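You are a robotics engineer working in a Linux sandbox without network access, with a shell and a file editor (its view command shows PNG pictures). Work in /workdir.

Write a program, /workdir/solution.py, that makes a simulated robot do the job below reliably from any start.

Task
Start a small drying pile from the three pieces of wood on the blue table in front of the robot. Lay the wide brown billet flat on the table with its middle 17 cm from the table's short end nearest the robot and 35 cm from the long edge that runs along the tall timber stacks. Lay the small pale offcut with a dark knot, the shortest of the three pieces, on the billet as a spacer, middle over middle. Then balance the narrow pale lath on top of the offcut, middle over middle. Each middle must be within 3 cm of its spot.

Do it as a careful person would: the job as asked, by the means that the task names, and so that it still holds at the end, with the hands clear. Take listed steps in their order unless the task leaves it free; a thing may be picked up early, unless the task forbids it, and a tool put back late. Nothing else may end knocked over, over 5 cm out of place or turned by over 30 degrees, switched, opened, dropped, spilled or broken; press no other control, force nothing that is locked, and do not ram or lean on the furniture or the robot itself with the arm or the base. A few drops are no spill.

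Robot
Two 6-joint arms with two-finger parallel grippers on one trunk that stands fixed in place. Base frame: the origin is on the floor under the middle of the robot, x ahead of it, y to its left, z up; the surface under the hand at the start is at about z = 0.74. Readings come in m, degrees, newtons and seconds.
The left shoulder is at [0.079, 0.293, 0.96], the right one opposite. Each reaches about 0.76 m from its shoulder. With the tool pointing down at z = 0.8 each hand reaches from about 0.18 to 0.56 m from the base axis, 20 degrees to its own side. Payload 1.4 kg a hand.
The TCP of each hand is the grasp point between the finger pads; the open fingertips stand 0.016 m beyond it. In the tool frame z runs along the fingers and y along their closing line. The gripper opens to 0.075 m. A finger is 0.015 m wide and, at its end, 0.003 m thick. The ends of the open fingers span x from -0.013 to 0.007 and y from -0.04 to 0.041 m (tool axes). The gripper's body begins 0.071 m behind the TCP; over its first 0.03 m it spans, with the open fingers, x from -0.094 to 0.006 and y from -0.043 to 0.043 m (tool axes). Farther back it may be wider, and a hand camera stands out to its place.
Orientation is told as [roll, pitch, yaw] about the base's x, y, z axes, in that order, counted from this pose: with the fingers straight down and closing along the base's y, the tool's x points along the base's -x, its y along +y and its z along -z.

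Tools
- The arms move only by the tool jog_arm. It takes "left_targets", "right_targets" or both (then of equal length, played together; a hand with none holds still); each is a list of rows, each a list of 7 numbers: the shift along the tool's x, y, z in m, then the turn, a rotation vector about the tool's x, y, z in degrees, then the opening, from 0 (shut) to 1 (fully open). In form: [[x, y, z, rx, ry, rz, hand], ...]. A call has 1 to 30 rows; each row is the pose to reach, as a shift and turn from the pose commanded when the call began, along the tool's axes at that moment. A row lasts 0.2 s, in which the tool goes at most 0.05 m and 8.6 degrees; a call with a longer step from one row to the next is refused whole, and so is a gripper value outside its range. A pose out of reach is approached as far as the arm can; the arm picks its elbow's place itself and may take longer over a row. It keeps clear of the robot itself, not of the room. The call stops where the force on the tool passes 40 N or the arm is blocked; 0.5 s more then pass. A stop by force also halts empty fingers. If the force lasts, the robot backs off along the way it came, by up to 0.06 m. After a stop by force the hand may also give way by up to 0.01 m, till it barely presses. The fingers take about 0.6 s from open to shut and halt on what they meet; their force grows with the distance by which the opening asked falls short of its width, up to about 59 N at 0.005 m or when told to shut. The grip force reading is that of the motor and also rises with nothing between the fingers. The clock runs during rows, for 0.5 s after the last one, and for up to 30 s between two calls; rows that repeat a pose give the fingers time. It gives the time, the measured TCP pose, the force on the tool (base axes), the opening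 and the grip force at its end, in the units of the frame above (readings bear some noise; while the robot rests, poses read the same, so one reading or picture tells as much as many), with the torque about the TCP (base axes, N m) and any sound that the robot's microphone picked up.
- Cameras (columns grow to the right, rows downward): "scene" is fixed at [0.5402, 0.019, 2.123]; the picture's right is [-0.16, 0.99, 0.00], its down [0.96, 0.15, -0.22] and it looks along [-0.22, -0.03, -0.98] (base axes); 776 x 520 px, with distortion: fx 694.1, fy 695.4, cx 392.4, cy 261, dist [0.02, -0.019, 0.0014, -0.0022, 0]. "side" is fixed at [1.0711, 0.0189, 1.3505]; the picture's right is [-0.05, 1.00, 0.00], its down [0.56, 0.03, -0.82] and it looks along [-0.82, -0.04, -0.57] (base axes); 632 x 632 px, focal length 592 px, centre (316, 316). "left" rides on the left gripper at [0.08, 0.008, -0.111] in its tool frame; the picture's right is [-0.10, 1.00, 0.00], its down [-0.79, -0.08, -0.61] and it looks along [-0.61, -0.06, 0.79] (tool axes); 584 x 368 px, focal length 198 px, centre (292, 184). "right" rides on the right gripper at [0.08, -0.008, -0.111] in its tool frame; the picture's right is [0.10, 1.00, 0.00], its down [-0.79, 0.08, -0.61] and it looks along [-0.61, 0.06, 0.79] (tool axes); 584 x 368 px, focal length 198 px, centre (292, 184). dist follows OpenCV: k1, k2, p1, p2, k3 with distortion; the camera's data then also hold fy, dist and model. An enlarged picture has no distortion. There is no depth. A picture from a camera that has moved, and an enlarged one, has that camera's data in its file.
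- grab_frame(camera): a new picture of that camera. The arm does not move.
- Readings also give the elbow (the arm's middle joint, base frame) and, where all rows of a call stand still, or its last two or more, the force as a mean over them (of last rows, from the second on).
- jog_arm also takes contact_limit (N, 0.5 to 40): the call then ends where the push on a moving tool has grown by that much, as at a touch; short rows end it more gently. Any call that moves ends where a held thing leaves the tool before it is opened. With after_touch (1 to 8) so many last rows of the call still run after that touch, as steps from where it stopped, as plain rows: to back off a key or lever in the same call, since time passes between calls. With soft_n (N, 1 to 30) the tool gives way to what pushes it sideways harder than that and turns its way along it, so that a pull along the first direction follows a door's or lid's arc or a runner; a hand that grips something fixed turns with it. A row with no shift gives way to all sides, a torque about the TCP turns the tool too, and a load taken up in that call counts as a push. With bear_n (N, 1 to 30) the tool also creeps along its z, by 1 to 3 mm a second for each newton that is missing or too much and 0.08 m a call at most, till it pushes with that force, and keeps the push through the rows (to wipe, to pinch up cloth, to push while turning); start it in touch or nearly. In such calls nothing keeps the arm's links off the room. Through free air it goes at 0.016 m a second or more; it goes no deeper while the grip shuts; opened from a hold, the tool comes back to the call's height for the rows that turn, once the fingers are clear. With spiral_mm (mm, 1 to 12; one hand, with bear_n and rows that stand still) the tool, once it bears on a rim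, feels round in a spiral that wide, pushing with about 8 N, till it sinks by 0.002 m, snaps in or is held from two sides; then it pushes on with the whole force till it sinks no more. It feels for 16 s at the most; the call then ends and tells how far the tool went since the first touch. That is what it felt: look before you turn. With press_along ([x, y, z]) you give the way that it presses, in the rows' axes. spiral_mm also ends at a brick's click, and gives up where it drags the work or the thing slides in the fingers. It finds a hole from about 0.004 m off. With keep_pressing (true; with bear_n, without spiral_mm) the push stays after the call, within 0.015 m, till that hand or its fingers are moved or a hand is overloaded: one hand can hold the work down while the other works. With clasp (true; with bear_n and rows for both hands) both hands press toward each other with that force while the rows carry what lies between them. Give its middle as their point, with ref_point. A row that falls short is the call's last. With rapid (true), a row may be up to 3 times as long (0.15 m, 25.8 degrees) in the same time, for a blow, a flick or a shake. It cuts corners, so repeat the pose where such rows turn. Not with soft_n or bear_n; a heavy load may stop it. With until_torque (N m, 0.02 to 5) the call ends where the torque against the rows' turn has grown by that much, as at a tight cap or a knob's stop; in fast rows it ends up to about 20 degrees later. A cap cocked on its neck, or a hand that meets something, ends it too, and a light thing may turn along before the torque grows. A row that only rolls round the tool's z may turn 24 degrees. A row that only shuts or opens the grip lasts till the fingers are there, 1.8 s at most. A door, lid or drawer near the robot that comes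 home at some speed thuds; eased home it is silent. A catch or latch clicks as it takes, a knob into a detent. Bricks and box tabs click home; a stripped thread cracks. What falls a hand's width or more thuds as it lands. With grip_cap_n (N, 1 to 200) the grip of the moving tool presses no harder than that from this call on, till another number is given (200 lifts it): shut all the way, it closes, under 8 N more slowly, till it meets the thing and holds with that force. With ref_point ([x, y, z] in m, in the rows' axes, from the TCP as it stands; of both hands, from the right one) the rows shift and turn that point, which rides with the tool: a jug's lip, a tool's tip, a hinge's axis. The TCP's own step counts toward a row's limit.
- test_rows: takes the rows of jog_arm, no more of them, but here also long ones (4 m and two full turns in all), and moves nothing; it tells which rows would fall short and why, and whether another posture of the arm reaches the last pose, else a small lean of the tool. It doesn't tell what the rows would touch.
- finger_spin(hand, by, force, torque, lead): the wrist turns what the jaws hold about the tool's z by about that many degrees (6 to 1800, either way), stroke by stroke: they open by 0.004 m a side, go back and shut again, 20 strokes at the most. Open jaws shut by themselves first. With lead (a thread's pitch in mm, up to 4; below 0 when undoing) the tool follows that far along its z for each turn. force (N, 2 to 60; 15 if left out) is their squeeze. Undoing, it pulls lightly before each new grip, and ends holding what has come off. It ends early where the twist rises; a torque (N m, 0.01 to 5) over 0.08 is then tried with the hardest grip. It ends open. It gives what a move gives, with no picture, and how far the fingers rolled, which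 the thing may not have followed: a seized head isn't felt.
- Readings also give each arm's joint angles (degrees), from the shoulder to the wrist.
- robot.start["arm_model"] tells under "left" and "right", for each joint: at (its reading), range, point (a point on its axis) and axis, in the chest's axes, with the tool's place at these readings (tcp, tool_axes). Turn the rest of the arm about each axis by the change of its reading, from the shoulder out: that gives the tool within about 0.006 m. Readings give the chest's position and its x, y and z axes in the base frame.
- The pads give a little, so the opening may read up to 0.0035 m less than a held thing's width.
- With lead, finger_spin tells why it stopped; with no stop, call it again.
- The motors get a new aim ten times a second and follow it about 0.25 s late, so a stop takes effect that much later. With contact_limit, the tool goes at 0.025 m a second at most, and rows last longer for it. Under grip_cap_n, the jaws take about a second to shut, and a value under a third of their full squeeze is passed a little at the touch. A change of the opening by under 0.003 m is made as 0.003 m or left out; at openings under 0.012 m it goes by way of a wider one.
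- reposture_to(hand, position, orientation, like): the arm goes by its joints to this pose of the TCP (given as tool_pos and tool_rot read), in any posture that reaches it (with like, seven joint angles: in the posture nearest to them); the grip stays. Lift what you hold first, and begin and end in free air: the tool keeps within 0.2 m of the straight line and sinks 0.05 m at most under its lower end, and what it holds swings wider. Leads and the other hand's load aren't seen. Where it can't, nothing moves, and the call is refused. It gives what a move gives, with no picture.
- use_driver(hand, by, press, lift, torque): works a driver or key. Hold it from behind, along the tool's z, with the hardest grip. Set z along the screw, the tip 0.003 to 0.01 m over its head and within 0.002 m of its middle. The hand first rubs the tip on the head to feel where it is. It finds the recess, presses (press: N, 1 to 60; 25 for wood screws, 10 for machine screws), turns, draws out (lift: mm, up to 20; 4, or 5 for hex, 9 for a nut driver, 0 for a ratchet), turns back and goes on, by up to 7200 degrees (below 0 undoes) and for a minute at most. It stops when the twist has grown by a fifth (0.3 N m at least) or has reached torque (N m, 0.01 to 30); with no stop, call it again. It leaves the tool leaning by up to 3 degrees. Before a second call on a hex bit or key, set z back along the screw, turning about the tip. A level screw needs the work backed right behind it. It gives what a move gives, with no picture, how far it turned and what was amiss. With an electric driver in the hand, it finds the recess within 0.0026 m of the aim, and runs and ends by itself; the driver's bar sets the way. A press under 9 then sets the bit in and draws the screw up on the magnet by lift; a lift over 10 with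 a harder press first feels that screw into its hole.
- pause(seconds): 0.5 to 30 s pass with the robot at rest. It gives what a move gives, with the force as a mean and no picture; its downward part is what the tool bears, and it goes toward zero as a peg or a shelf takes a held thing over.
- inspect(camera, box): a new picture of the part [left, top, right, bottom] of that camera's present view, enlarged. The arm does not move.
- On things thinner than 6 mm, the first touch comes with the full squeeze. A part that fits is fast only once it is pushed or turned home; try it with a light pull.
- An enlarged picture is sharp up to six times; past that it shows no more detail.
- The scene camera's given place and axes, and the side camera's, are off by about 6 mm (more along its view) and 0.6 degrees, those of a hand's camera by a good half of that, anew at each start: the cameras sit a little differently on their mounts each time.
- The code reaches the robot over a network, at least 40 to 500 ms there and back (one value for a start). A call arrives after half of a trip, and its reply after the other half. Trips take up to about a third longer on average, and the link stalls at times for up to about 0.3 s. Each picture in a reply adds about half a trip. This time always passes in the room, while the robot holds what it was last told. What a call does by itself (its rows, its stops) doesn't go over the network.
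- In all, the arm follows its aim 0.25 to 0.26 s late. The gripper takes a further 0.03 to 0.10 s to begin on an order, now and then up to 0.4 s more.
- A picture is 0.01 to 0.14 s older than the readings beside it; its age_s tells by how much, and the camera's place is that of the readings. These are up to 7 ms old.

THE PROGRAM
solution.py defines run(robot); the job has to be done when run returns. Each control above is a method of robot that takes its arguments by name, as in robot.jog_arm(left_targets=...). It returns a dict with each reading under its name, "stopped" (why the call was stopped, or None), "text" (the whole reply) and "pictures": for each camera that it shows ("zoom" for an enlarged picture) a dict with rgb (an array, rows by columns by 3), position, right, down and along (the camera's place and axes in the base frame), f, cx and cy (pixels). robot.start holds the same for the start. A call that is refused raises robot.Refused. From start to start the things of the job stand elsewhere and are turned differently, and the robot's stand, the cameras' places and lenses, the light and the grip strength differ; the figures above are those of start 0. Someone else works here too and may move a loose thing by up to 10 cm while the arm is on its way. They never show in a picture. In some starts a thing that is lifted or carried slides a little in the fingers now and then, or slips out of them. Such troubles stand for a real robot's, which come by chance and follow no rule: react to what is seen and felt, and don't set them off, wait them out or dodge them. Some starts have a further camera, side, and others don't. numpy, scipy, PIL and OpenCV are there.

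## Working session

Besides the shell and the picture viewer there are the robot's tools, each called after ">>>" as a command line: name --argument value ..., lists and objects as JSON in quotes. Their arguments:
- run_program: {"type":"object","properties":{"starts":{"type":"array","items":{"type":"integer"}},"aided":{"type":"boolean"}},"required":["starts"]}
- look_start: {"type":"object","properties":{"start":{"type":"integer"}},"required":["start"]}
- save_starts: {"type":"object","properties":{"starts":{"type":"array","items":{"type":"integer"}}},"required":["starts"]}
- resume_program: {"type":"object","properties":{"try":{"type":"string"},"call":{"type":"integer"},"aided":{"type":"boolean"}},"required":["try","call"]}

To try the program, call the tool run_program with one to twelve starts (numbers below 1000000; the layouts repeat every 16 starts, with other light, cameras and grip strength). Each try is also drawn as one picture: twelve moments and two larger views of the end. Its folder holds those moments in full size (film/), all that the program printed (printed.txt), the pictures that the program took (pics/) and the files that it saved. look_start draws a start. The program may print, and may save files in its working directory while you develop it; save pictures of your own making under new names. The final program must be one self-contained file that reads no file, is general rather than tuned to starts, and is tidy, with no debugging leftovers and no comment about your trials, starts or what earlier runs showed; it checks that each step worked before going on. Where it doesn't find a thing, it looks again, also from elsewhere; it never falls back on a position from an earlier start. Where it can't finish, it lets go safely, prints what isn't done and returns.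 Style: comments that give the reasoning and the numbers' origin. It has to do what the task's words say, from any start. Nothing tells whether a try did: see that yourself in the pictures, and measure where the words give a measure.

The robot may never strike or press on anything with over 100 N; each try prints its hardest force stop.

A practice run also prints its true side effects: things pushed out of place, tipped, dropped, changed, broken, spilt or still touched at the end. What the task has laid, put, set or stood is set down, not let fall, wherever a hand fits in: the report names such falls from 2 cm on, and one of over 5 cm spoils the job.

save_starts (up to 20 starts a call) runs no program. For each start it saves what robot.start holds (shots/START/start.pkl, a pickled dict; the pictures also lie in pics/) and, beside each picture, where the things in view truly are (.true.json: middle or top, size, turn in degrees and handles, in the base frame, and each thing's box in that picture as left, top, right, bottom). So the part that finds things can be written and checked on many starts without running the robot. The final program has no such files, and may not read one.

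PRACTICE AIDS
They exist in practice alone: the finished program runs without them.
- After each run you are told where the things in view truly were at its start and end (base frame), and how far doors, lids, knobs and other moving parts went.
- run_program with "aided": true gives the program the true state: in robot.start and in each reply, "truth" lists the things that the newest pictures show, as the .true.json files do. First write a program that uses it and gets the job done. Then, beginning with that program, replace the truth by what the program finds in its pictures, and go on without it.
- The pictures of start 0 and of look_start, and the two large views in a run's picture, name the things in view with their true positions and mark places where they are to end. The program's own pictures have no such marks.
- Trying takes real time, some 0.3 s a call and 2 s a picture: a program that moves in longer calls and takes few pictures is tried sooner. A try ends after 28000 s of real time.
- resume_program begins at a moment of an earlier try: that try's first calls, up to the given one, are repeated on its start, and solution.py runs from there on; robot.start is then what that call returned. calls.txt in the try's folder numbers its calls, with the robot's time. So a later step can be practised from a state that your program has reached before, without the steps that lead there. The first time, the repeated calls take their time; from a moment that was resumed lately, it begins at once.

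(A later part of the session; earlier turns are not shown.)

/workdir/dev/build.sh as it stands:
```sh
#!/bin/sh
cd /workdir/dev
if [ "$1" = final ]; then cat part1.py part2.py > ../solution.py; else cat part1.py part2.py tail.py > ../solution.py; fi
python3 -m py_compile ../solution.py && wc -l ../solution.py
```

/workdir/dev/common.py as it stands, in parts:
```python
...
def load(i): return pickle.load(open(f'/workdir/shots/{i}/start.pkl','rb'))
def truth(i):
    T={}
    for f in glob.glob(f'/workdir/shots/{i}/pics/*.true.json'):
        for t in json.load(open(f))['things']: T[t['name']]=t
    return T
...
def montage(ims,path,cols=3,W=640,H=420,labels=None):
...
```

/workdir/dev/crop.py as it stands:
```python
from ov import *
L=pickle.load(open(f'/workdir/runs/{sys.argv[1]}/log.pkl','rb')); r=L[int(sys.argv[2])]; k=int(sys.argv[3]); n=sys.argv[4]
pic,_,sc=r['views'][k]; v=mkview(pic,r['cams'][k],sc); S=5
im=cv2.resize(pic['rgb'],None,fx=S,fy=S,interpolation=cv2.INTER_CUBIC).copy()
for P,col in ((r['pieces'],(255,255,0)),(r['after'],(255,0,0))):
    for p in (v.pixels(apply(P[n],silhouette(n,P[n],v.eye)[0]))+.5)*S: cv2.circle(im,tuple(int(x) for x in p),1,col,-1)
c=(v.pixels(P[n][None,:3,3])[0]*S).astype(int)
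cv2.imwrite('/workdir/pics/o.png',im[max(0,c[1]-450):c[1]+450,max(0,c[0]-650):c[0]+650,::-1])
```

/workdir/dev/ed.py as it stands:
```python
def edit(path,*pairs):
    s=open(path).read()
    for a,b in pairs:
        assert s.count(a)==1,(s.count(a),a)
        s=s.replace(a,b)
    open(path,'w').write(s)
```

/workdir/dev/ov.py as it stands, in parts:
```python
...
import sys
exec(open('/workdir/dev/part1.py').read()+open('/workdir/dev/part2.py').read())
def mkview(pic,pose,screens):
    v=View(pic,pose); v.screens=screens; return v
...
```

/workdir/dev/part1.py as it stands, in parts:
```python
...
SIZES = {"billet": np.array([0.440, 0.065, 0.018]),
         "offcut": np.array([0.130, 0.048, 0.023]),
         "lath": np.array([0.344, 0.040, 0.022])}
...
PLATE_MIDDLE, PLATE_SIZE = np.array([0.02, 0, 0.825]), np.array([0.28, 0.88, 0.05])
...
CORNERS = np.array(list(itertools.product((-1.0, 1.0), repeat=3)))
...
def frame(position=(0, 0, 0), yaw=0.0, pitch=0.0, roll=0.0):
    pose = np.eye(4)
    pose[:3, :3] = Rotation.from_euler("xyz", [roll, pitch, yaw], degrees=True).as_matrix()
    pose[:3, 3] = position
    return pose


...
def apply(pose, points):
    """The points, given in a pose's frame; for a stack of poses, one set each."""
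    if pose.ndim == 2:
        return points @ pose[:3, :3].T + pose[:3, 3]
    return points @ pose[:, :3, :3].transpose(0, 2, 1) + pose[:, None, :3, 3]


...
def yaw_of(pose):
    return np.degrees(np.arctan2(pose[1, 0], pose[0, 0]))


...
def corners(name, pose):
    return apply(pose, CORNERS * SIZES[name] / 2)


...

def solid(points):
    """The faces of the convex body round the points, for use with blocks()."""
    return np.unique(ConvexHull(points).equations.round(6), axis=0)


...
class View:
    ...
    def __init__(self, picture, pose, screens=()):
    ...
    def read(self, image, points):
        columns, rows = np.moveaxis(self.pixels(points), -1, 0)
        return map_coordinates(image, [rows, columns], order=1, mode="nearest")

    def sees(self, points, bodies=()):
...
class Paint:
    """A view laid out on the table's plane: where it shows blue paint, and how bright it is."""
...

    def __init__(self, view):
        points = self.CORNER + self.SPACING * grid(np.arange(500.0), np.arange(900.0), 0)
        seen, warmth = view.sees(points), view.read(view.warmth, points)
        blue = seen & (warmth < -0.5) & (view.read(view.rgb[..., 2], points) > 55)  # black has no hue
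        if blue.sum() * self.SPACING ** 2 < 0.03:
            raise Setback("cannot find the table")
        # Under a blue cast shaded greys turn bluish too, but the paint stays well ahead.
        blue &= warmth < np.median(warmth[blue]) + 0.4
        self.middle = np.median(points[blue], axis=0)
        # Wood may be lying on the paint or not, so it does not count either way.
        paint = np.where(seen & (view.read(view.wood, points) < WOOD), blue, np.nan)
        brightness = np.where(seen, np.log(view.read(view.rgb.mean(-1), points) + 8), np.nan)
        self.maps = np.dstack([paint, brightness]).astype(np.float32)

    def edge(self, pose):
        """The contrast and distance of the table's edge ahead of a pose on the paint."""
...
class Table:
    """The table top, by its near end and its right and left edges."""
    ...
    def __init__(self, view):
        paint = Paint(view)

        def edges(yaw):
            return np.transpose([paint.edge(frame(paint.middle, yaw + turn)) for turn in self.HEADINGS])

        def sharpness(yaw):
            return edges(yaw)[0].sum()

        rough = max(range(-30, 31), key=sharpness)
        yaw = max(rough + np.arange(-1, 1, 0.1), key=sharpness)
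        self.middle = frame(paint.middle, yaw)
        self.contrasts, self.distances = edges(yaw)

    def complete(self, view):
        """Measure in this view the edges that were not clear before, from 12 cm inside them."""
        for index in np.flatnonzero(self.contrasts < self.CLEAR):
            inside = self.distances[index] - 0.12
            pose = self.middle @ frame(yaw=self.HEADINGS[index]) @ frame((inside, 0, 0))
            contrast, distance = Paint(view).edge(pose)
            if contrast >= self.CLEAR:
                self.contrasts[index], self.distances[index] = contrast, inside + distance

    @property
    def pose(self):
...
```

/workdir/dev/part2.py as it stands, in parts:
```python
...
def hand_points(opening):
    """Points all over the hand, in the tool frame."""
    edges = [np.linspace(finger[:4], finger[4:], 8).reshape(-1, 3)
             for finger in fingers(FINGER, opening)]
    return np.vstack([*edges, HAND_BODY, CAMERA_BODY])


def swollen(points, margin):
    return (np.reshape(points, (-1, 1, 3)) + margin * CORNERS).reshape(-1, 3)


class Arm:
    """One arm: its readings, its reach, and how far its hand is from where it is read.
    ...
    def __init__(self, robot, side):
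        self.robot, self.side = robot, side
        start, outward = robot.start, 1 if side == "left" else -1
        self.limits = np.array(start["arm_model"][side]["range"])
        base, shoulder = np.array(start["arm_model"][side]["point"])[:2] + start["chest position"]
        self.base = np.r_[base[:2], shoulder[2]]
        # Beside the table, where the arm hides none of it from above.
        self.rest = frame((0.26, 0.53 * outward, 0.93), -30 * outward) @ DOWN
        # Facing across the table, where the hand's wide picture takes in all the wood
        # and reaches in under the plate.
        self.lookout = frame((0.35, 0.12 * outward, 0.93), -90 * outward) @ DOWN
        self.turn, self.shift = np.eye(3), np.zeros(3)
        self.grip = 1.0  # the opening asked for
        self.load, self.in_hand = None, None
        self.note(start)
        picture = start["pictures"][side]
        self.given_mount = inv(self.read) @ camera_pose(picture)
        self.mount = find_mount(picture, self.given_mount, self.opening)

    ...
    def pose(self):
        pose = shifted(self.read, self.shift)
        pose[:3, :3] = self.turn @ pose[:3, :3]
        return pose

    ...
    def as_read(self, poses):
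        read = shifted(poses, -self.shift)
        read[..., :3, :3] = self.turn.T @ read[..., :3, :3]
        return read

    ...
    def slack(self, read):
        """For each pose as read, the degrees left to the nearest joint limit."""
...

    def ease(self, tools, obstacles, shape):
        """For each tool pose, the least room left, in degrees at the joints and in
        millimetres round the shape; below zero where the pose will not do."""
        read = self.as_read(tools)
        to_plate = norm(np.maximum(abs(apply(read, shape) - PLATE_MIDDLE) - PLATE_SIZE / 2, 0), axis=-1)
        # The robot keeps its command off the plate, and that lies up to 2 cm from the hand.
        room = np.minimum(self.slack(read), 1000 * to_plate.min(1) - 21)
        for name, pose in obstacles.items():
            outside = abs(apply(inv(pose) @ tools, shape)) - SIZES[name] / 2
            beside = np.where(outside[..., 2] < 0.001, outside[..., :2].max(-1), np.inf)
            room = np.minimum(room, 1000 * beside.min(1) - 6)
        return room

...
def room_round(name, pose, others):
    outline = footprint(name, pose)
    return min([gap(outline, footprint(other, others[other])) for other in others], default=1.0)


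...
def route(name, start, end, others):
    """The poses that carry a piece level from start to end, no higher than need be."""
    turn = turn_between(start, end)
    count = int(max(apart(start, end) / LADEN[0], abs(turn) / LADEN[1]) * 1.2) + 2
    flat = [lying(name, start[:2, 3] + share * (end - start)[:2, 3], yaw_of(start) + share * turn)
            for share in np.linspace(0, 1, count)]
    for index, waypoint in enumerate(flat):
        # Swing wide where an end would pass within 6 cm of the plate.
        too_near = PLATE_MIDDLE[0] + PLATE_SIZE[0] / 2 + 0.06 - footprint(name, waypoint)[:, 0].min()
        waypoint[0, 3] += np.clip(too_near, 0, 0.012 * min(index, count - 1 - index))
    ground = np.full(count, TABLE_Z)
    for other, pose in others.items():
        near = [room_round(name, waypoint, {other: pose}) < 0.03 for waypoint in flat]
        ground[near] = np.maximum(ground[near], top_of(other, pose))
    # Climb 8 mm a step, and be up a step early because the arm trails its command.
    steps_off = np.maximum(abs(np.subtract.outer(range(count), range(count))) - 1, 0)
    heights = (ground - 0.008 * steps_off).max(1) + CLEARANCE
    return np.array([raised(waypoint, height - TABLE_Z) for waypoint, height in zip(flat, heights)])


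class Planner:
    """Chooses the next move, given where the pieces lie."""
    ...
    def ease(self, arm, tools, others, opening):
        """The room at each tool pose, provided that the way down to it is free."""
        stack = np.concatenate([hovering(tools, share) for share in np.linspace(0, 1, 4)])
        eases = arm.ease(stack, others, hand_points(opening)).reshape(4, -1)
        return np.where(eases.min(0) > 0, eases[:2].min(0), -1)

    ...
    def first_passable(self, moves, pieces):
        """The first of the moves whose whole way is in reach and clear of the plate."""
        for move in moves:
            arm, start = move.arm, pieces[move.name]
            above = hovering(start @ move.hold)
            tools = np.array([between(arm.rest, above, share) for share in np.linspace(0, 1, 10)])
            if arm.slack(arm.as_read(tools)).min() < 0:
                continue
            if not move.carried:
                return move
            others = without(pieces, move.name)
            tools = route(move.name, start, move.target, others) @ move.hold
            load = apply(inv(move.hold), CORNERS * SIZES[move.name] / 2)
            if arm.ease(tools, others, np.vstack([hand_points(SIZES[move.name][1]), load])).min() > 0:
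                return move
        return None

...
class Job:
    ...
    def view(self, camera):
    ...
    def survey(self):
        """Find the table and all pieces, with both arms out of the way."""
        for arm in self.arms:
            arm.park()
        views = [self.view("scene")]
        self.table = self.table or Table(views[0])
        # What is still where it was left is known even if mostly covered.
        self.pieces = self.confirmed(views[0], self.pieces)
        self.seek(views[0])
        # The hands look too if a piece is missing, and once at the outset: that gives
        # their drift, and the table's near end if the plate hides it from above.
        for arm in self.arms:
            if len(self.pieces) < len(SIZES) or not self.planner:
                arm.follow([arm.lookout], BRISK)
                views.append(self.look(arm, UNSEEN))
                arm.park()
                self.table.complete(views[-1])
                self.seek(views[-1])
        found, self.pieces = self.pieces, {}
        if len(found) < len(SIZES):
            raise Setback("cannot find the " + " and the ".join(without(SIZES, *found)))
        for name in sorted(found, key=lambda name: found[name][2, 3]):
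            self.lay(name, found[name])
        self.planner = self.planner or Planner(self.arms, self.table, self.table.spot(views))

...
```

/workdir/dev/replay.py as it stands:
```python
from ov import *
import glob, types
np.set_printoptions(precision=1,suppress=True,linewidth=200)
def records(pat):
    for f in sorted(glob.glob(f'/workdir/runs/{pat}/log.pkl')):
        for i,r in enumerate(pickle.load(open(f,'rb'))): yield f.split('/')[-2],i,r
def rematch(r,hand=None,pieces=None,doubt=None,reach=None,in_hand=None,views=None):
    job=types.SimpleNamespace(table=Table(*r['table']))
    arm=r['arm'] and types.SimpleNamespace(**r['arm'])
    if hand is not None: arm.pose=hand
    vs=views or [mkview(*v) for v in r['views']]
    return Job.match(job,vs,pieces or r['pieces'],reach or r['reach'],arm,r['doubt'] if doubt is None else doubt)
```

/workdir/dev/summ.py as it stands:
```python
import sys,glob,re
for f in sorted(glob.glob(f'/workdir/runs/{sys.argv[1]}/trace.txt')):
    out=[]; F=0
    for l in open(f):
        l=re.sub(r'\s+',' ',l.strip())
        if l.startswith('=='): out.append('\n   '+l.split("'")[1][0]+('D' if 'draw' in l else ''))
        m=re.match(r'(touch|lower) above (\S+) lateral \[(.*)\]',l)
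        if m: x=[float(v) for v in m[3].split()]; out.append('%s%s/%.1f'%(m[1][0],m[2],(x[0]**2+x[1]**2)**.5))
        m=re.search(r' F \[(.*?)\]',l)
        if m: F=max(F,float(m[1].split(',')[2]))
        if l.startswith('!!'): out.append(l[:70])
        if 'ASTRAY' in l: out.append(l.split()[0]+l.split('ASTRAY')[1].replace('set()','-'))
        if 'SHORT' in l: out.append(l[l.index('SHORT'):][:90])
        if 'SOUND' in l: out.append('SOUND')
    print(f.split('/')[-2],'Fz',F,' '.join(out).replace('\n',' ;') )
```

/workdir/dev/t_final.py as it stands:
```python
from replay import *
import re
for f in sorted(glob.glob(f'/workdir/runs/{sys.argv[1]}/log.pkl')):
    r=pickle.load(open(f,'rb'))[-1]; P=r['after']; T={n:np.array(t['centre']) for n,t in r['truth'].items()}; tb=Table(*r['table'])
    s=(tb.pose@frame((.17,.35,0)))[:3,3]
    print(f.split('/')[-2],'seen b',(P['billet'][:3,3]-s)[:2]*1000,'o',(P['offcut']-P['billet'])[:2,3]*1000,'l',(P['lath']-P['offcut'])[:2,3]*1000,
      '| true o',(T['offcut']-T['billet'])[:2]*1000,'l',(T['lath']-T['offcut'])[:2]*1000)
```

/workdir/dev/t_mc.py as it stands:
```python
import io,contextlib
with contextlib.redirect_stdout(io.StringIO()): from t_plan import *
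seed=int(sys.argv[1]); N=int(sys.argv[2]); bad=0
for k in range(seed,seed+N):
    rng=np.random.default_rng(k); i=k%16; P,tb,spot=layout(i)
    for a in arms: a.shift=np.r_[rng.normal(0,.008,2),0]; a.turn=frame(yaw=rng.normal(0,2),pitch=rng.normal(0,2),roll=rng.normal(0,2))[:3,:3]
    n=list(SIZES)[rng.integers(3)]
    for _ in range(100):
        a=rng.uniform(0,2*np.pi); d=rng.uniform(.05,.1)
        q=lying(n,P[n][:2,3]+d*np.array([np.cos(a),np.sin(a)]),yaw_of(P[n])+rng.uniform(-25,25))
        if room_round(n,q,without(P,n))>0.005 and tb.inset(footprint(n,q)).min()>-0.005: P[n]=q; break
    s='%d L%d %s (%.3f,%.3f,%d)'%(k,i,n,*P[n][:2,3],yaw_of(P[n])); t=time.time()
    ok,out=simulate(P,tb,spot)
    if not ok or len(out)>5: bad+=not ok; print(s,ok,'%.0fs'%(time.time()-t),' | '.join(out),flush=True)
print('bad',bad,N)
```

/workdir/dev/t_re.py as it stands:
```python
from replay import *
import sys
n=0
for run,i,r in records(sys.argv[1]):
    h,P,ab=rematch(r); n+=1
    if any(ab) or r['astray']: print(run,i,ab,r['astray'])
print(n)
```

```bash
cd /workdir/dev; python3 - <<'EOF'
from ed import edit
edit('part2.py',("        near = [room_round(name, waypoint, {other: pose}) < 0.03 for waypoint in flat]\n",
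"        # The arm strays from its path by up to 15 mm.\n        near = [room_round(name, waypoint, {other: pose}) < 0.018 for waypoint in flat]\n"))
EOF
cat ov.py | head -20; cat >> ov.py <<'EOF'
EOF
cat > t_table4.py <<'EOF'
import sys,time
from replay import *
from multiprocessing import Pool
def one(f):
    run=f.split('/')[-2]; k=int(run.split('start')[1]); L=pickle.load(open(f,'rb'))
    r=[r for r in L if 'dist' in r['views'][-1][0] or r['views'][-1][0]['position'][2]>1.6]
    r=[x for x in r if not x['arm'] and x['views'][0][0]['position'][2]>1.6 and len(x['after'])==3][0]; tr=r['truth']
    off=np.mean([r['after'][n][:3,3]-tr[n]['centre'] for n in tr],0) if tr else np.nan
    g=np.array(truth(k%16)['far table top']['top']); t=time.time()
    tb=Table(mkview(*r['views'][0])); s=(tb.pose@frame((.17,.35,0)))[:3,3]
    return '%s L%d %.1fs %.1f %.3f %s c%s near %.3f'%(run,k%16,time.time()-t,yaw_of(tb.pose),tb.width,((s-g-off)[:2]*1000).round(),tb.contrasts.round().astype(int),tb.pose[0,3])
if __name__=='__main__':
    seen=set(); fs=[]
    for f in sorted(glob.glob('/workdir/runs/*/log.pkl')):
        run=f.split('/')[-2]; k=int(run.split('start')[1])
        if k in seen or int(run[:3])<int(sys.argv[1]): continue
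        seen.add(k); fs.append(f)
    for l in Pool(4).imap(one,fs): print(l)
EOF
./build.sh; nproc; python3 t_table4.py 9
```

```text
from common import *
import sys
exec(open('/workdir/dev/part1.py').read()+open('/workdir/dev/part2.py').read())
def mkview(pic,pose,screens):
    v=View(pic,pose); v.screens=screens; return v
def overlay(rec,k,sc=2,crop=None):
    pic,_,screens=rec['views'][k]; v=mkview(pic,rec['cams'][k],screens); tb=Table(*rec['table']); P=rec['after']
    im=cv2.resize(pic['rgb'],None,fx=sc,fy=sc,interpolation=cv2.INTER_CUBIC).copy()
    # screens
    H,W=pic['rgb'].shape[:2]; uv=np.stack(np.meshgrid(np.arange(0,W,1),np.arange(0,H,1)),-1).reshape(-1,2)
    d=np.c_[(uv[:,0]+.5-pic['cx'])/pic['f'],(uv[:,1]+.5-pic['cy'])/pic['f'],np.ones(len(uv))]*3
    m=np.zeros(len(uv),bool)
    for b in screens: m|=blocks(b,np.zeros(3),d)
    m=cv2.resize(m.reshape(H,W).astype(np.uint8),None,fx=sc,fy=sc,interpolation=cv2.INTER_NEAREST)
    cv2.drawContours(im,cv2.findContours(m,cv2.RETR_LIST,cv2.CHAIN_APPROX_NONE)[0],-1,(255,0,255),1)
    info={}
    for n in P:
        e=Edges(v,n,P,tb,0.004); close=abs(e.misses(v.pose,P[n]))<3*e.noise
        info[n]=(len(close),int(close.sum()),bool(e.absent))
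        loc,_=silhouette(n,P[n],v.eye)
1323 ../solution.py
2
009_start0 L0 20.2s -0.0 0.682 [0. 6.] c[51 62 35] near 0.199
009_start3 L3 21.2s -0.0 0.680 [2. 8.] c[50 50 82] near 0.203
009_start8 L8 27.1s -0.0 0.682 [1. 5.] c[123  72  89] near 0.189
009_start9 L9 20.5s -0.0 0.684 [7. 6.] c[  0  86 116] near 0.155
010_start1 L1 18.3s 1.3 0.684 [0. 5.] c[103  47  49] near 0.172
010_start10 L10 17.9s 0.8 0.688 [-0.  3.] c[25 76 72] near 0.316
010_start13 L13 22.3s -0.0 0.686 [0. 3.] c[94 48 86] near 0.233
010_start15 L15 13.9s -0.4 0.685 [-1.  5.] c[57 61 36] near 0.197
010_start6 L6 23.3s -0.0 0.682 [4. 6.] c[146  63 103] near 0.211
011_start11 L11 22.8s 0.6 0.687 [-0.  3.] c[166 113  79] near 0.209
011_start12 L12 21.4s 0.3 0.677 [2. 8.] c[147  54 101] near 0.198
011_start14 L14 23.5s -0.0 0.684 [2. 6.] c[58 61 80] near 0.205
011_start2 L2 19.2s -0.4 0.688 [1. 3.] c[140  57  63] near 0.203
011_start26 L10 18.4s -0.0 0.682 [3. 5.] c[39 70 22] near 0.319
011_start31 L15 16.6s -0.0 0.680 [4. 7.] c[69 54 55] near 0.217
011_start4 L4 15.2s -0.0 0.682 [3. 5.] c[82 57 64] near 0.259
011_start5 L5 18.0s 0.5 0.687 [1. 4.] c[99 73 33] near 0.258
012_start48 L0 18.4s -0.5 0.684 [2. 4.] c[60 52 45] near 0.198
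012_start49 L1 17.5s -0.4 0.679 [9. 9.] c[  0  61 112] near 0.149
012_start50 L2 17.6s -0.0 0.684 [0. 5.] c[131  66 101] near 0.199
012_start51 L3 16.2s 0.2 0.671 [ 6. 13.] c[47 52 57] near 0.205
012_start52 L4 15.6s -0.0 0.678 [2. 8.] c[91 59 46] near 0.259
012_start53 L5 14.0s 0.8 0.686 [-0.  5.] c[83 72 21] near 0.262
012_start54 L6 19.7s -0.5 0.686 [0. 4.] c[144  62  98] near 0.193
012_start55 L7 29.2s -0.3 0.690 [-0.  2.] c[121  60  49] near 0.194
012_start56 L8 32.5s -0.0 0.686 [2. 4.] c[114  74  78] near 0.213
012_start57 L9 15.1s 0.3 0.678 [-1.  8.] c[47 62 60] near 0.155
012_start58 L10 22.0s 0.2 0.686 [0. 3.] c[37 67 26] near 0.299
012_start59 L11 15.6s -1.0 0.678 [2. 9.] c[62 63 37] near 0.198
013_start24 L8 26.5s 0.2 0.672 [6. 8.] c[105  54  79] near 0.205
013_start35 L3 21.1s -0.4 0.685 [1. 4.] c[48 38 61] near 0.201
013_start41 L9 20.0s -0.5 0.682 [5. 6.] c[ 0 68 53] near 0.156
014_start1000 L8 31.2s -0.1 0.679 [3. 7.] c[86 62 84] near 0.210
014_start10009 L9 21.8s -0.3 0.681 [9. 7.] c[  0  55 100] near 0.146
014_start11010 L2 18.1s 0.7 0.688 [0. 3.] c[115  64  89] near 0.202
014_start12011 L11 16.6s 0.5 0.677 [1. 7.] c[89 70 24] near 0.195
014_start2001 L1 23.0s 0.3 0.685 [4. 4.] c[150  31  83] near 0.176
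014_start3002 L10 19.5s -0.0 0.682 [2. 7.] c[39 74 28] near 0.299
014_start4003 L3 17.2s 0.2 0.684 [3. 5.] c[38 59 61] near 0.215
014_start5004 L12 18.0s 0.3 0.684 [2. 4.] c[135  38  96] near 0.206
014_start6005 L5 25.2s 0.2 0.686 [0. 3.] c[82 73 52] near 0.251
014_start7006 L14 25.3s 0.8 0.680 [2. 6.] c[68 78 88] near 0.196
014_start8007 L7 15.5s -0.7 0.681 [1. 5.] c[151  62  27] near 0.187
014_start9008 L0 18.9s 0.3 0.680 [1. 8.] c[52 67 33] near 0.206
015_start13000 L8 42.3s 0.4 0.680 [nan nan] c[112  53  98] near 0.197
015_start13001 L9 29.5s -0.0 0.680 [nan nan] c[ 0 75 80] near 0.159
015_start13002 L10 28.2s -0.3 0.689 [nan nan] c[43 75 25] near 0.295
015_start13003 L11 30.1s -0.3 0.678 [nan nan] c[102  77  72] near 0.188
015_start13004 L12 22.4s -0.0 0.682 [nan nan] c[145 102  68] near 0.205
015_start13005 L13 19.8s -0.0 0.682 [nan nan] c[101  48  53] near 0.259
015_start13006 L14 18.8s 0.3 0.683 [nan nan] c[229 126  66] near 0.212
015_start13007 L15 20.5s -0.2 0.683 [nan nan] c[65 48 93] near 0.205
016_start14000 L0 23.6s 0.7 0.681 [1. 6.] c[35 59 77] near 0.202
016_start14001 L1 19.7s -0.0 0.686 [5. 4.] c[  0  75 111] near 0.155
016_start14002 L2 24.0s 0.2 0.677 [2. 9.] c[134  87  94] near 0.204
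016_start14003 L3 19.9s 0.2 0.683 [1. 6.] c[36 38 71] near 0.192
016_start14004 L4 17.1s -0.3 0.680 [2. 7.] c[90 59 68] near 0.246
016_start14005 L5 19.7s 0.5 0.689 [-1.  2.] c[88 76 52] near 0.238
016_start14006 L6 18.8s -0.0 0.680 [3. 8.] c[137  55  75] near 0.203
016_start14007 L7 20.3s -0.0 0.678 [ 2. 10.] c[114  60  48] near 0.191
016_start14008 L8 13.8s -0.0 0.684 [-0.  5.] c[113 108  88] near 0.197
016_start14009 L9 10.0s -0.0 0.686 [ 32. 200.] c[47 17 56] near 0.161
```

```bash
cd /workdir/dev; cat >> ov.py <<'EOF'
EOF
python3 - <<'EOF'
s=open('ov.py').read()
s=s.replace("def mkview(","def mktable(pose,width):\n    t=Table.__new__(Table); t.middle=pose; t.distances=np.array([0,0,width]); t.contrasts=np.full(3,99.); return t\ndef mkview(",1)
open('ov.py','w').write(s)
EOF
sed -i 's/Table(\*r/mktable(*r/g' ov.py replay.py t_final.py t_re.py t_plan.py t_mc.py crop.py; ./build.sh
```

```text
1323 ../solution.py
```

>>> run_program --starts '[14009,13003,14001,15000,15001,15002,15003,15004]' --aided true

```text
start 14009: the program ran to its end; ended at 346 s after 230 calls; force stops 0; side effects: none; picture: runs/019_start14009/film.png
truly, at the start (base frame, m): wide wooden billet middle [0.186, -0.086, 0.749], turned 180.0 degrees; far table top top [0.32, -0.08, 0.74], turned 90.0 degrees; wooden offcut middle [0.332, 0.193, 0.751], turned 90.0 degrees; short pale lath middle [0.346, -0.366, 0.751], turned 90.0 degrees
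truly, at the end (base frame, m): wide wooden billet middle [0.318, -0.074, 0.749], turned 155.0 degrees; far table top top [0.32, -0.08, 0.74], turned 90.0 degrees; wooden offcut middle [0.317, -0.075, 0.77], turned 65.0 degrees; short pale lath middle [0.319, -0.068, 0.792], turned 155.0 degrees
draw billet left draw 10; carry billet right 0.2 0 0; carry billet right 0 0 0; carry offcut left 0 0 0; draw lath right draw 0; carry lath right 0 0 0; The pile stands.
clock 345.4

start 13003: the program ran to its end; ended at 203 s after 167 calls; force stops 0; side effects: none; picture: runs/019_start13003/film.png
truly, at the start (base frame, m): wide wooden billet middle [0.241, 0.027, 0.749], turned 180.0 degrees; far table top top [0.37, -0.08, 0.74], turned 90.0 degrees; wooden offcut middle [0.456, 0.238, 0.751], turned 90.0 degrees; short pale lath middle [0.505, -0.358, 0.751], turned 90.0 degrees
truly, at the end (base frame, m): wide wooden billet middle [0.372, -0.076, 0.749], turned 180.0 degrees; far table top top [0.37, -0.08, 0.74], turned 90.0 degrees; wooden offcut middle [0.373, -0.076, 0.77], turned 90.0 degrees; short pale lath middle [0.371, -0.072, 0.792], turned -180.0 degrees
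draw billet left draw 10; carry billet right 0 0 0; carry offcut left 0 0 -10; carry lath right 0 0 0; The pile stands.
clock 202.8

start 14001: the program ran to its end; ended at 188 s after 149 calls; force stops 0; side effects: none; picture: runs/019_start14001/film.png
truly, at the start (base frame, m): wide wooden billet middle [0.311, 0.023, 0.749], turned 180.0 degrees; far table top top [0.32, -0.08, 0.74], turned 90.0 degrees; wooden offcut middle [0.464, 0.176, 0.751], turned 90.0 degrees; short pale lath middle [0.456, -0.27, 0.751], turned 90.0 degrees
truly, at the end (base frame, m): wide wooden billet middle [0.332, -0.079, 0.749], turned 145.0 degrees; far table top top [0.32, -0.08, 0.74], turned 90.0 degrees; wooden offcut middle [0.333, -0.079, 0.77], turned 55.0 degrees; short pale lath middle [0.333, -0.077, 0.792], turned 145.0 degrees
carry billet right 0 0 0; carry offcut left 0 0 -10; carry lath right 0 0 0; The pile stands.
clock 188.1

start 15000: the program ran to its end; ended at 245 s after 201 calls; force stops 0; side effects: none; picture: runs/019_start15000/film.png
truly, at the start (base frame, m): wide wooden billet middle [0.405, -0.008, 0.749], turned 180.0 degrees; far table top top [0.37, -0.08, 0.74], turned 90.0 degrees; wooden offcut middle [0.52, 0.179, 0.751], turned 90.0 degrees; short pale lath middle [0.69, -0.29, 0.751], turned 90.0 degrees
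truly, at the end (base frame, m): wide wooden billet middle [0.373, -0.076, 0.749], turned 180.0 degrees; far table top top [0.37, -0.08, 0.74], turned 90.0 degrees; wooden offcut middle [0.373, -0.079, 0.77], turned 89.0 degrees; short pale lath middle [0.37, -0.078, 0.792], turned 180.0 degrees
carry billet right 0 0 0; carry offcut left 0 0 -18; carry lath right -0.4 0 -10; carry lath right 0 0 0; The pile stands.
clock 245.1

start 15001: the program ran to its end; ended at 258 s after 188 calls; force stops 0; side effects: none; picture: runs/019_start15001/film.png
truly, at the start (base frame, m): wide wooden billet middle [0.186, -0.086, 0.749], turned 180.0 degrees; far table top top [0.32, -0.08, 0.74], turned 90.0 degrees; wooden offcut middle [0.332, 0.193, 0.751], turned 90.0 degrees; short pale lath middle [0.346, -0.366, 0.751], turned 90.0 degrees
truly, at the end (base frame, m): wide wooden billet middle [0.327, -0.074, 0.749], turned 155.0 degrees; far table top top [0.32, -0.08, 0.74], turned 90.0 degrees; wooden offcut middle [0.328, -0.073, 0.77], turned 65.0 degrees; short pale lath middle [0.328, -0.07, 0.792], turned 155.0 degrees
draw billet right draw 18; carry billet left 0 180 -18; carry offcut left 0 0 -10; draw lath right draw 0; carry lath right 0 0 0; The pile stands.
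clock 257.9

start 15002: the program ran to its end; ended at 239 s after 155 calls; force stops 0; side effects: none; picture: runs/019_start15002/film.png
truly, at the start (base frame, m): wide wooden billet middle [0.34, 0.1, 0.749], turned -180.0 degrees; far table top top [0.47, 0.02, 0.74], turned 90.0 degrees; wooden offcut middle [0.463, 0.282, 0.751], turned 90.0 degrees; short pale lath middle [0.609, -0.277, 0.751], turned 90.0 degrees
truly, at the end (base frame, m): wide wooden billet middle [0.47, 0.032, 0.749], turned 150.0 degrees; far table top top [0.47, 0.02, 0.74], turned 90.0 degrees; wooden offcut middle [0.469, 0.03, 0.77], turned 60.0 degrees; short pale lath middle [0.471, 0.035, 0.792], turned 151.0 degrees
carry billet left 0 180 0; carry offcut left 0 0 -18; carry lath right 0 0 -25; The pile stands.
clock 238.7

start 15003: the program ran to its end; ended at 201 s after 153 calls; force stops 0; side effects: none; picture: runs/019_start15003/film.png
truly, at the start (base frame, m): wide wooden billet middle [0.241, 0.027, 0.749], turned 180.0 degrees; far table top top [0.37, -0.08, 0.74], turned 90.0 degrees; wooden offcut middle [0.456, 0.238, 0.751], turned 90.0 degrees; short pale lath middle [0.505, -0.358, 0.751], turned 90.0 degrees
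truly, at the end (base frame, m): wide wooden billet middle [0.375, -0.075, 0.749], turned 180.0 degrees; far table top top [0.37, -0.08, 0.74], turned 90.0 degrees; wooden offcut middle [0.376, -0.074, 0.77], turned 89.0 degrees; short pale lath middle [0.377, -0.077, 0.792], turned 179.0 degrees
carry billet left 0 180 -18; carry offcut left 0 0 -10; carry lath right 0 0 -10; The pile stands.
clock 200.6

start 15004: the program ran to its end; ended at 191 s after 144 calls; force stops 0; side effects: none; picture: runs/019_start15004/film.png
truly, at the start (base frame, m): wide wooden billet middle [0.261, -0.041, 0.749], turned 180.0 degrees; far table top top [0.37, -0.08, 0.74], turned 90.0 degrees; wooden offcut middle [0.294, 0.219, 0.751], turned 90.0 degrees; short pale lath middle [0.444, -0.393, 0.751], turned 90.0 degrees
truly, at the end (base frame, m): wide wooden billet middle [0.374, -0.077, 0.749], turned -180.0 degrees; far table top top [0.37, -0.08, 0.74], turned 90.0 degrees; wooden offcut middle [0.374, -0.074, 0.77], turned 120.0 degrees; short pale lath middle [0.375, -0.076, 0.792], turned -180.0 degrees
carry billet right 0 0 0; carry offcut left 0 0 0; carry lath right 0 0 0; The pile stands.
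clock 190.7
```

```bash
cd /workdir/dev; python3 summ.py '019*'; cat > t_near.py <<'EOF'
import sys
from replay import *
ims=[];labs=[]
for f in sorted(glob.glob(f'/workdir/runs/{sys.argv[1]}/log.pkl')):
    run=f.split('/')[-2]; k=int(run.split('start')[1]); L=pickle.load(open(f,'rb'))
    r0=[r for r in L if len(r['after'])==3][0]; tr=r0['truth']; g=np.array(truth(k%16)['far table top']['top'])
    off=r0['after']['billet'][:3,3]-tr['billet']['centre']
    out='%s L%d scene c%s err %.0f'%(run,k%16,r0['tab']['contrasts'].round(),1000*(r0['table'][0]@frame((.17,.35,0))-0)[0,3]-1000*(g+off)[0])
    for r in [r for r in L if r['arm']][:2]:
        v=mkview(r['views'][0][0],r['cams'][0],r['views'][0][2]); t=Table.__new__(Table); vars(t).update(r0['tab']); t.distances=t.distances.copy(); t.contrasts=np.array([0,99,99.])
        t.complete(v); out+=' | %s c%.0f err %.0f'%(r['arm']['side'][0],t.contrasts[0],1000*((t.pose@frame((.17,.35,0)))[0,3]-(g+off)[0]))
        ims.append(v.picture['rgb']); labs.append(run[4:]+r['arm']['side'][0])
    print(out)
montage(ims[:16],'/workdir/pics/o.png',cols=4,W=480,H=304,labels=labs)
EOF
python3 t_near.py '019*'; python3 t_final.py '019*'
```

```text
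019_start13003 Fz 11.9  ;   bD t-1.8/1.5 look#6 [{'billet'}]  ;   b l1.3/0.1 l0.1/3.7 t-1.7/1.5  ;   o l-2.5/3.6 l1.0/1.7 t-0.5/0.2  ;   l l-1.1/3.0 l0.8/2.1 t1.7/1.4
019_start14001 Fz 6.1  ;   b l-0.2/1.3 l-0.1/0.3 t-2.6/0.7  ;   o l-0.8/0.4 l0.4/1.3 t-1.2/0.4  ;   l l0.4/0.5 l-0.7/1.7 t4.0/0.4
019_start14009 Fz 11.7  ;   bD t-2.7/0.9 look#6 [{'billet'}]  ;   b l1.0/4.2 l0.7/1.5 t1.3/0.9  ;   b l-0.8/1.6 l0.7/0.2 t-2.3/2.7  ;   o l-0.3/0.6 l-1.7/5.0 t-2.1/0.4  ;   lD t-1.2/1.4  ;   l l-3.2/1.4 l1.0/0.3 t-1.4/2.3
019_start15000 Fz 5.1  ;   b l-0.8/0.8 l0.8/1.1 t-3.0/0.0  ;   o l-1.3/2.2 l0.4/1.0 t0.2/0.4  ;   l l-1.6/0.9 l1.4/0.7 t0.2/1.2  ;   l l1.3/1.6 l-0.0/1.6 t-0.8/0.3
019_start15001 Fz 12.8  ;   bD t-6.3/1.6 look#6 [{'billet'}]  ;   b l-1.6/1.7 l0.3/1.1 t-5.6/1.4  ;   o l-0.7/1.1 l1.0/4.3 t-1.4/0.6  ;   lD t-0.9/1.4  ;   l l0.4/2.1 l-2.0/1.1 t-0.3/0.2
019_start15002 Fz 5.6  ;   b l1.0/2.0 l1.5/1.3 t-0.8/2.1  ;   o l-1.8/1.1 l-0.8/0.5 t0.7/1.3  ;   l l-0.0/0.9 l0.4/1.0 t-1.5/1.1
019_start15003 Fz 5.8  ;   b l-0.8/0.5 l-2.4/2.0 t-5.0/1.6  ;   o l-1.3/1.0 l-0.1/0.8 t0.2/0.9  ;   l l-2.7/0.8 l0.3/0.7 t-1.0/0.2
019_start15004 Fz 5.8  ;   b l0.2/1.6 l1.0/0.5 t-1.0/0.6  ;   o l1.3/1.3 l-2.4/2.2 t0.8/0.4  ;   l l0.3/1.9 l0.6/0.5 t3.2/0.4
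019_start13003 L11 scene c[102.  77.  72.] err -0 | l c0 err -0 | r c26 err 3
019_start14001 L1 scene c[  0.  76. 101.] err 6 | l c47 err 12 | r c50 err 6
019_start14009 L9 scene c[  0.  75. 106.] err 20 | l c37 err 1 | r c0 err 20
019_start15000 L8 scene c[130.  55.  79.] err 4 | l c37 err 6 | r c32 err 8
019_start15001 L9 scene c[ 75.  51. 101.] err 4 | l c38 err 8 | r c0 err 4
019_start15002 L10 scene c[46. 70. 39.] err -1 | l c51 err -3 | r c70 err 1
019_start15003 L11 scene c[65. 65. 72.] err 3 | l c0 err 3 | r c24 err 4
019_start15004 L12 scene c[127.  81.  69.] err 3 | l c11 err 91 | r c0 err 3
019_start13003 seen b [ 1.4 -3.2] o [0.3 0.5] l [-1.3  3.7] | true o [1. 0.] l [-2.  4.]
019_start14001 seen b [ 0.5 -2.1] o [ 0.4 -0.9] l [0.8 2.4] | true o [1. 0.] l [0. 2.]
019_start14009 seen b [-3.5 -2.9] o [-0.9 -0. ] l [2.4 6.4] | true o [-1. -1.] l [2. 7.]
019_start15000 seen b [-2.  -1.9] o [ 1.2 -2.2] l [-1.6  0.4] | true o [ 0. -3.] l [-3.  1.]
019_start15001 seen b [ 1.5 -4.4] o [0.8 2.7] l [0.3 3. ] | true o [1. 1.] l [0. 3.]
019_start15002 seen b [-0.2  0.7] o [0.4 0.2] l [2.5 4.3] | true o [-1. -2.] l [2. 5.]
019_start15003 seen b [ 2.6 -2.2] o [0.9 1.1] l [ 0.5 -1.2] | true o [1. 1.] l [ 1. -3.]
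019_start15004 seen b [ 0.5 -2.1] o [1.  2.1] l [0.3 1.2] | true o [0. 3.] l [ 1. -2.]
```

View /workdir/pics/o.png

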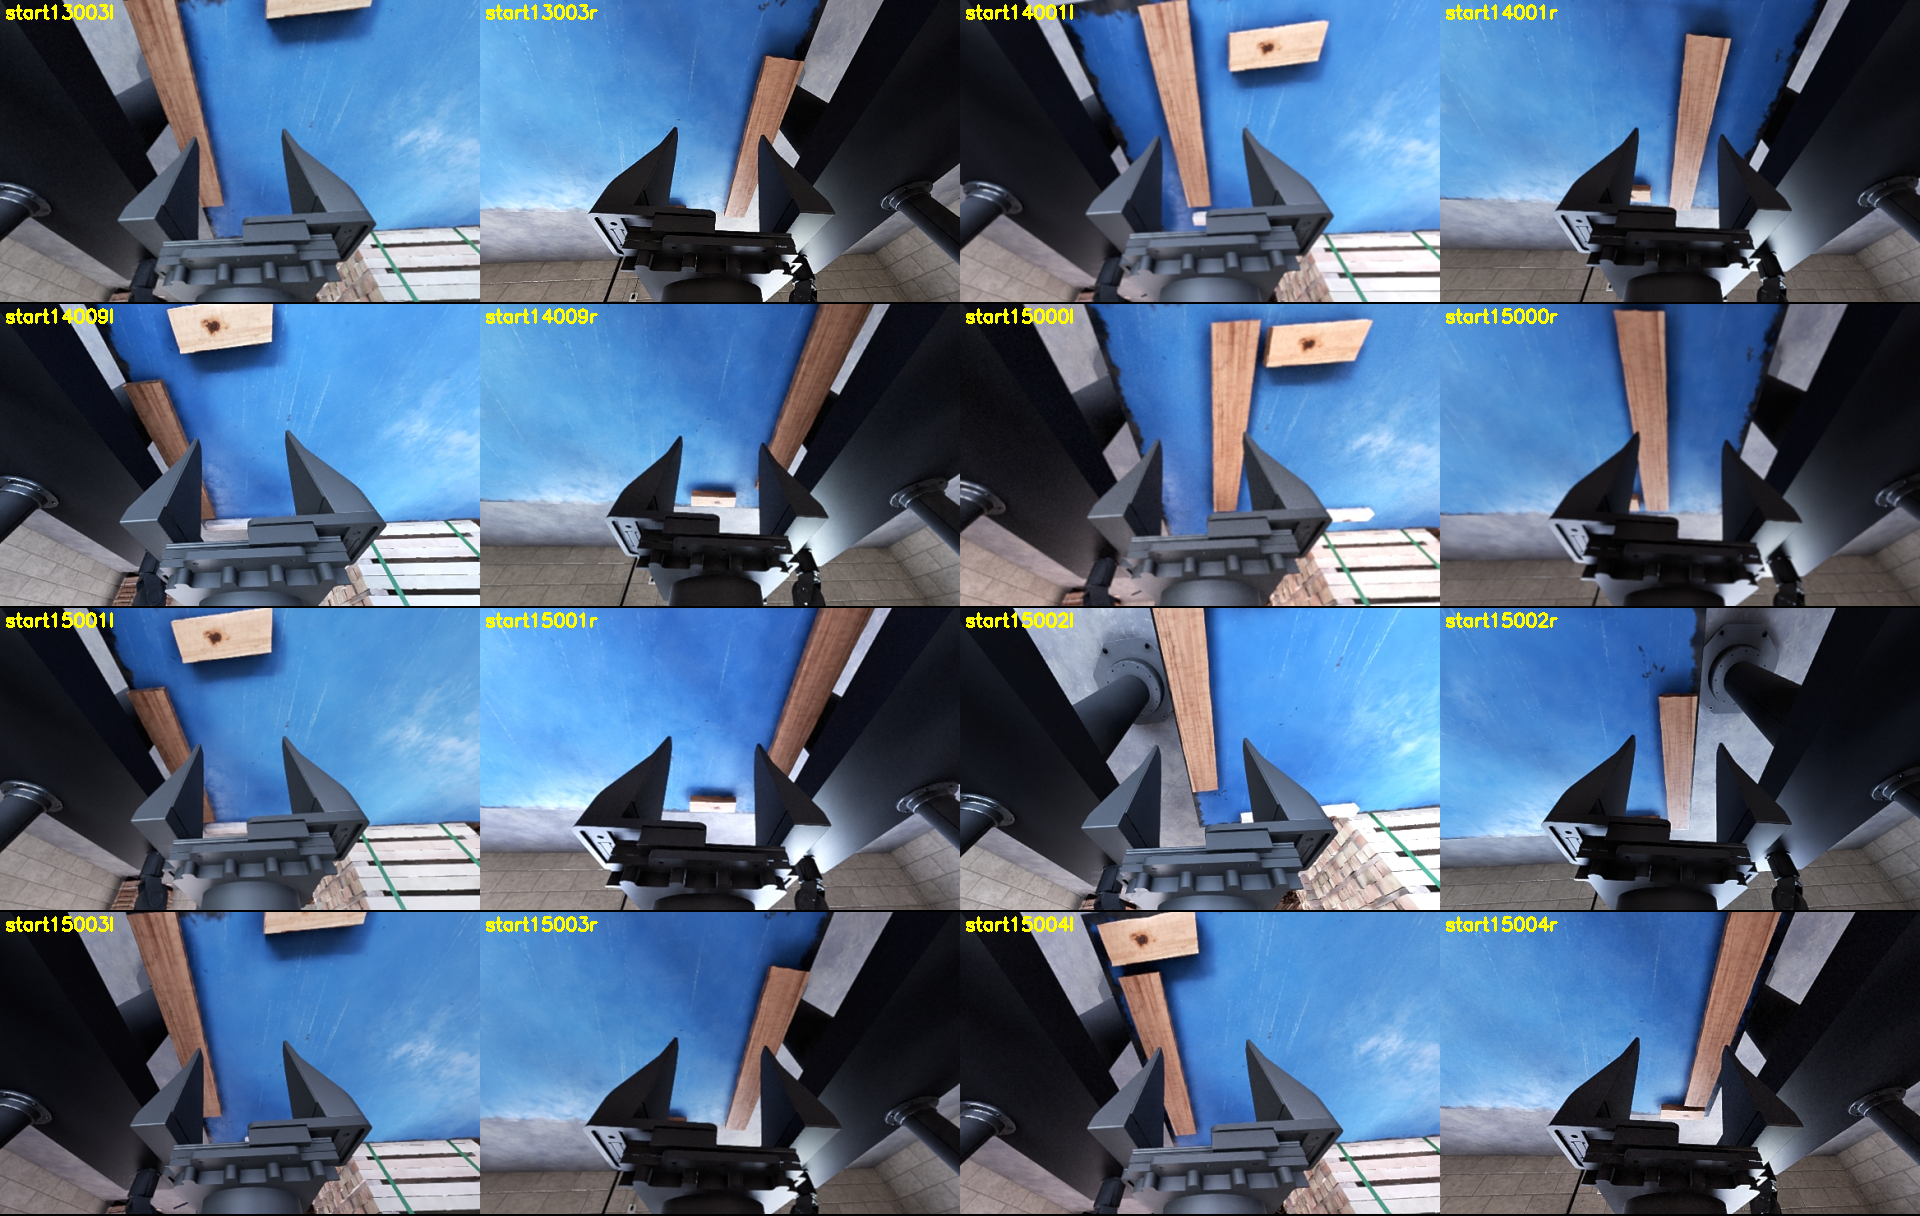

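```bash
cd /workdir/dev; python3 - <<'EOF'
from ed import edit
edit('part1.py',
('''    def __init__(self, view):
        points = self.CORNER''','''    def __init__(self, view, bodies=()):
        points = self.CORNER'''),
("        seen, warmth = view.sees(points), view.read(view.warmth, points)\n        blue","        seen, warmth = view.sees(points, bodies), view.read(view.warmth, points)\n        blue"),
('''        self.contrasts, self.distances = edges(yaw)

    def complete(self, view):
        """Measure in this view the edges that were not clear before, from 12 cm inside them."""
        for index in np.flatnonzero(self.contrasts < self.CLEAR):
            inside = self.distances[index] - 0.12
            pose = self.middle @ frame(yaw=self.HEADINGS[index]) @ frame((inside, 0, 0))
            contrast, distance = Paint(view).edge(pose)
            if contrast >= self.CLEAR:
''','''        self.contrasts, self.distances = edges(yaw)
        self.hidden = np.flatnonzero(self.contrasts < self.CLEAR)

    def complete(self, view, pieces):
        """Seek the edges that the first view did not show, starting 15 cm inside them."""
        bodies = [solid(swollen(corners(name, pose), 0.004)) for name, pose in pieces.items()]
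        for index in self.hidden:
            inside = self.distances[index] - 0.15
            pose = self.middle @ frame(yaw=self.HEADINGS[index]) @ frame((inside, 0, 0))
            contrast, distance = Paint(view, bodies).edge(pose)
            if contrast > max(self.contrasts[index], self.CLEAR):
'''),
('''def solid(points):''','''def swollen(points, margin):
    return (np.reshape(points, (-1, 1, 3)) + margin * CORNERS).reshape(-1, 3)


def solid(points):'''),
)
edit('part2.py',
('''def swollen(points, margin):
    return (np.reshape(points, (-1, 1, 3)) + margin * CORNERS).reshape(-1, 3)


''',''),
("self.table.complete(views[-1])","self.table.complete(views[-1], self.pieces)"),
("frame((0.35, 0.12 * outward, 0.93), -90 * outward)","frame((0.36, 0.27 * outward, 0.95), -90 * outward)"),
('''    def ease(self, tools, obstacles, shape):
        """For each tool pose, the least room left, in degrees at the joints and in
        millimetres round the shape; below zero where the pose will not do."""
        read = self.as_read(tools)
        to_plate = norm(np.maximum(abs(apply(read, shape) - PLATE_MIDDLE) - PLATE_SIZE / 2, 0), axis=-1)
        # The robot keeps its command off the plate, and that lies up to 2 cm from the hand.
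        room = np.minimum(self.slack(read), 1000 * to_plate.min(1) - 21)
''','''    def to_plate(self, tools, shape):
        """For each tool pose, how far the plate is from a shape in the tool frame."""
        outside = abs(apply(self.as_read(tools), shape) - PLATE_MIDDLE) - PLATE_SIZE / 2
        return norm(np.maximum(outside, 0), axis=-1).min(1)

    def ease(self, tools, obstacles, opening):
        """For each tool pose, the least room left, in degrees at the joints and in
        millimetres round the hand; below zero where the pose will not do."""
        shape = hand_points(opening)
        # The robot keeps its command off the plate, and that lies up to 2 cm from the hand.
        room = np.minimum(self.slack(self.as_read(tools)), 1000 * self.to_plate(tools, shape) - 21)
'''),
("arm.ease(stack, others, hand_points(opening))","arm.ease(stack, others, opening)"),
('''            if arm.ease(tools, others, np.vstack([hand_points(SIZES[move.name][1]), load])).min() > 0:
''','''            if (arm.ease(tools, others, SIZES[move.name][1]).min() > 0
                    and arm.to_plate(tools, load).min() > 0.012):
'''),
)
edit('t_near.py',("t.contrasts=np.array([0,99,99.])","t.contrasts=np.array([0,99,99.]); t.hidden=[0]"),("t.complete(v)","t.complete(v,r['after'])"))
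EOF
python3 t_near.py '019*'
./build.sh; cat >> ../solution.py <<'EOF'
Planner.open_steps=lambda self,pieces: []
EOF
```

```text
019_start13003 L11 scene c[102.  77.  72.] err -0 | l c0 err -0 | r c21 err 3
019_start14001 L1 scene c[  0.  76. 101.] err 6 | l c46 err 12 | r c49 err 6
019_start14009 L9 scene c[  0.  75. 106.] err 20 | l c36 err 1 | r c0 err 20
019_start15000 L8 scene c[130.  55.  79.] err 4 | l c37 err 6 | r c32 err 8
019_start15001 L9 scene c[ 75.  51. 101.] err 4 | l c37 err 8 | r c0 err 4
019_start15002 L10 scene c[46. 70. 39.] err -1 | l c16 err -5 | r c14 err 3
019_start15003 L11 scene c[65. 65. 72.] err 3 | l c0 err 3 | r c22 err 4
019_start15004 L12 scene c[127.  81.  69.] err 3 | l c0 err 3 | r c0 err 3
1330 ../solution.py
```

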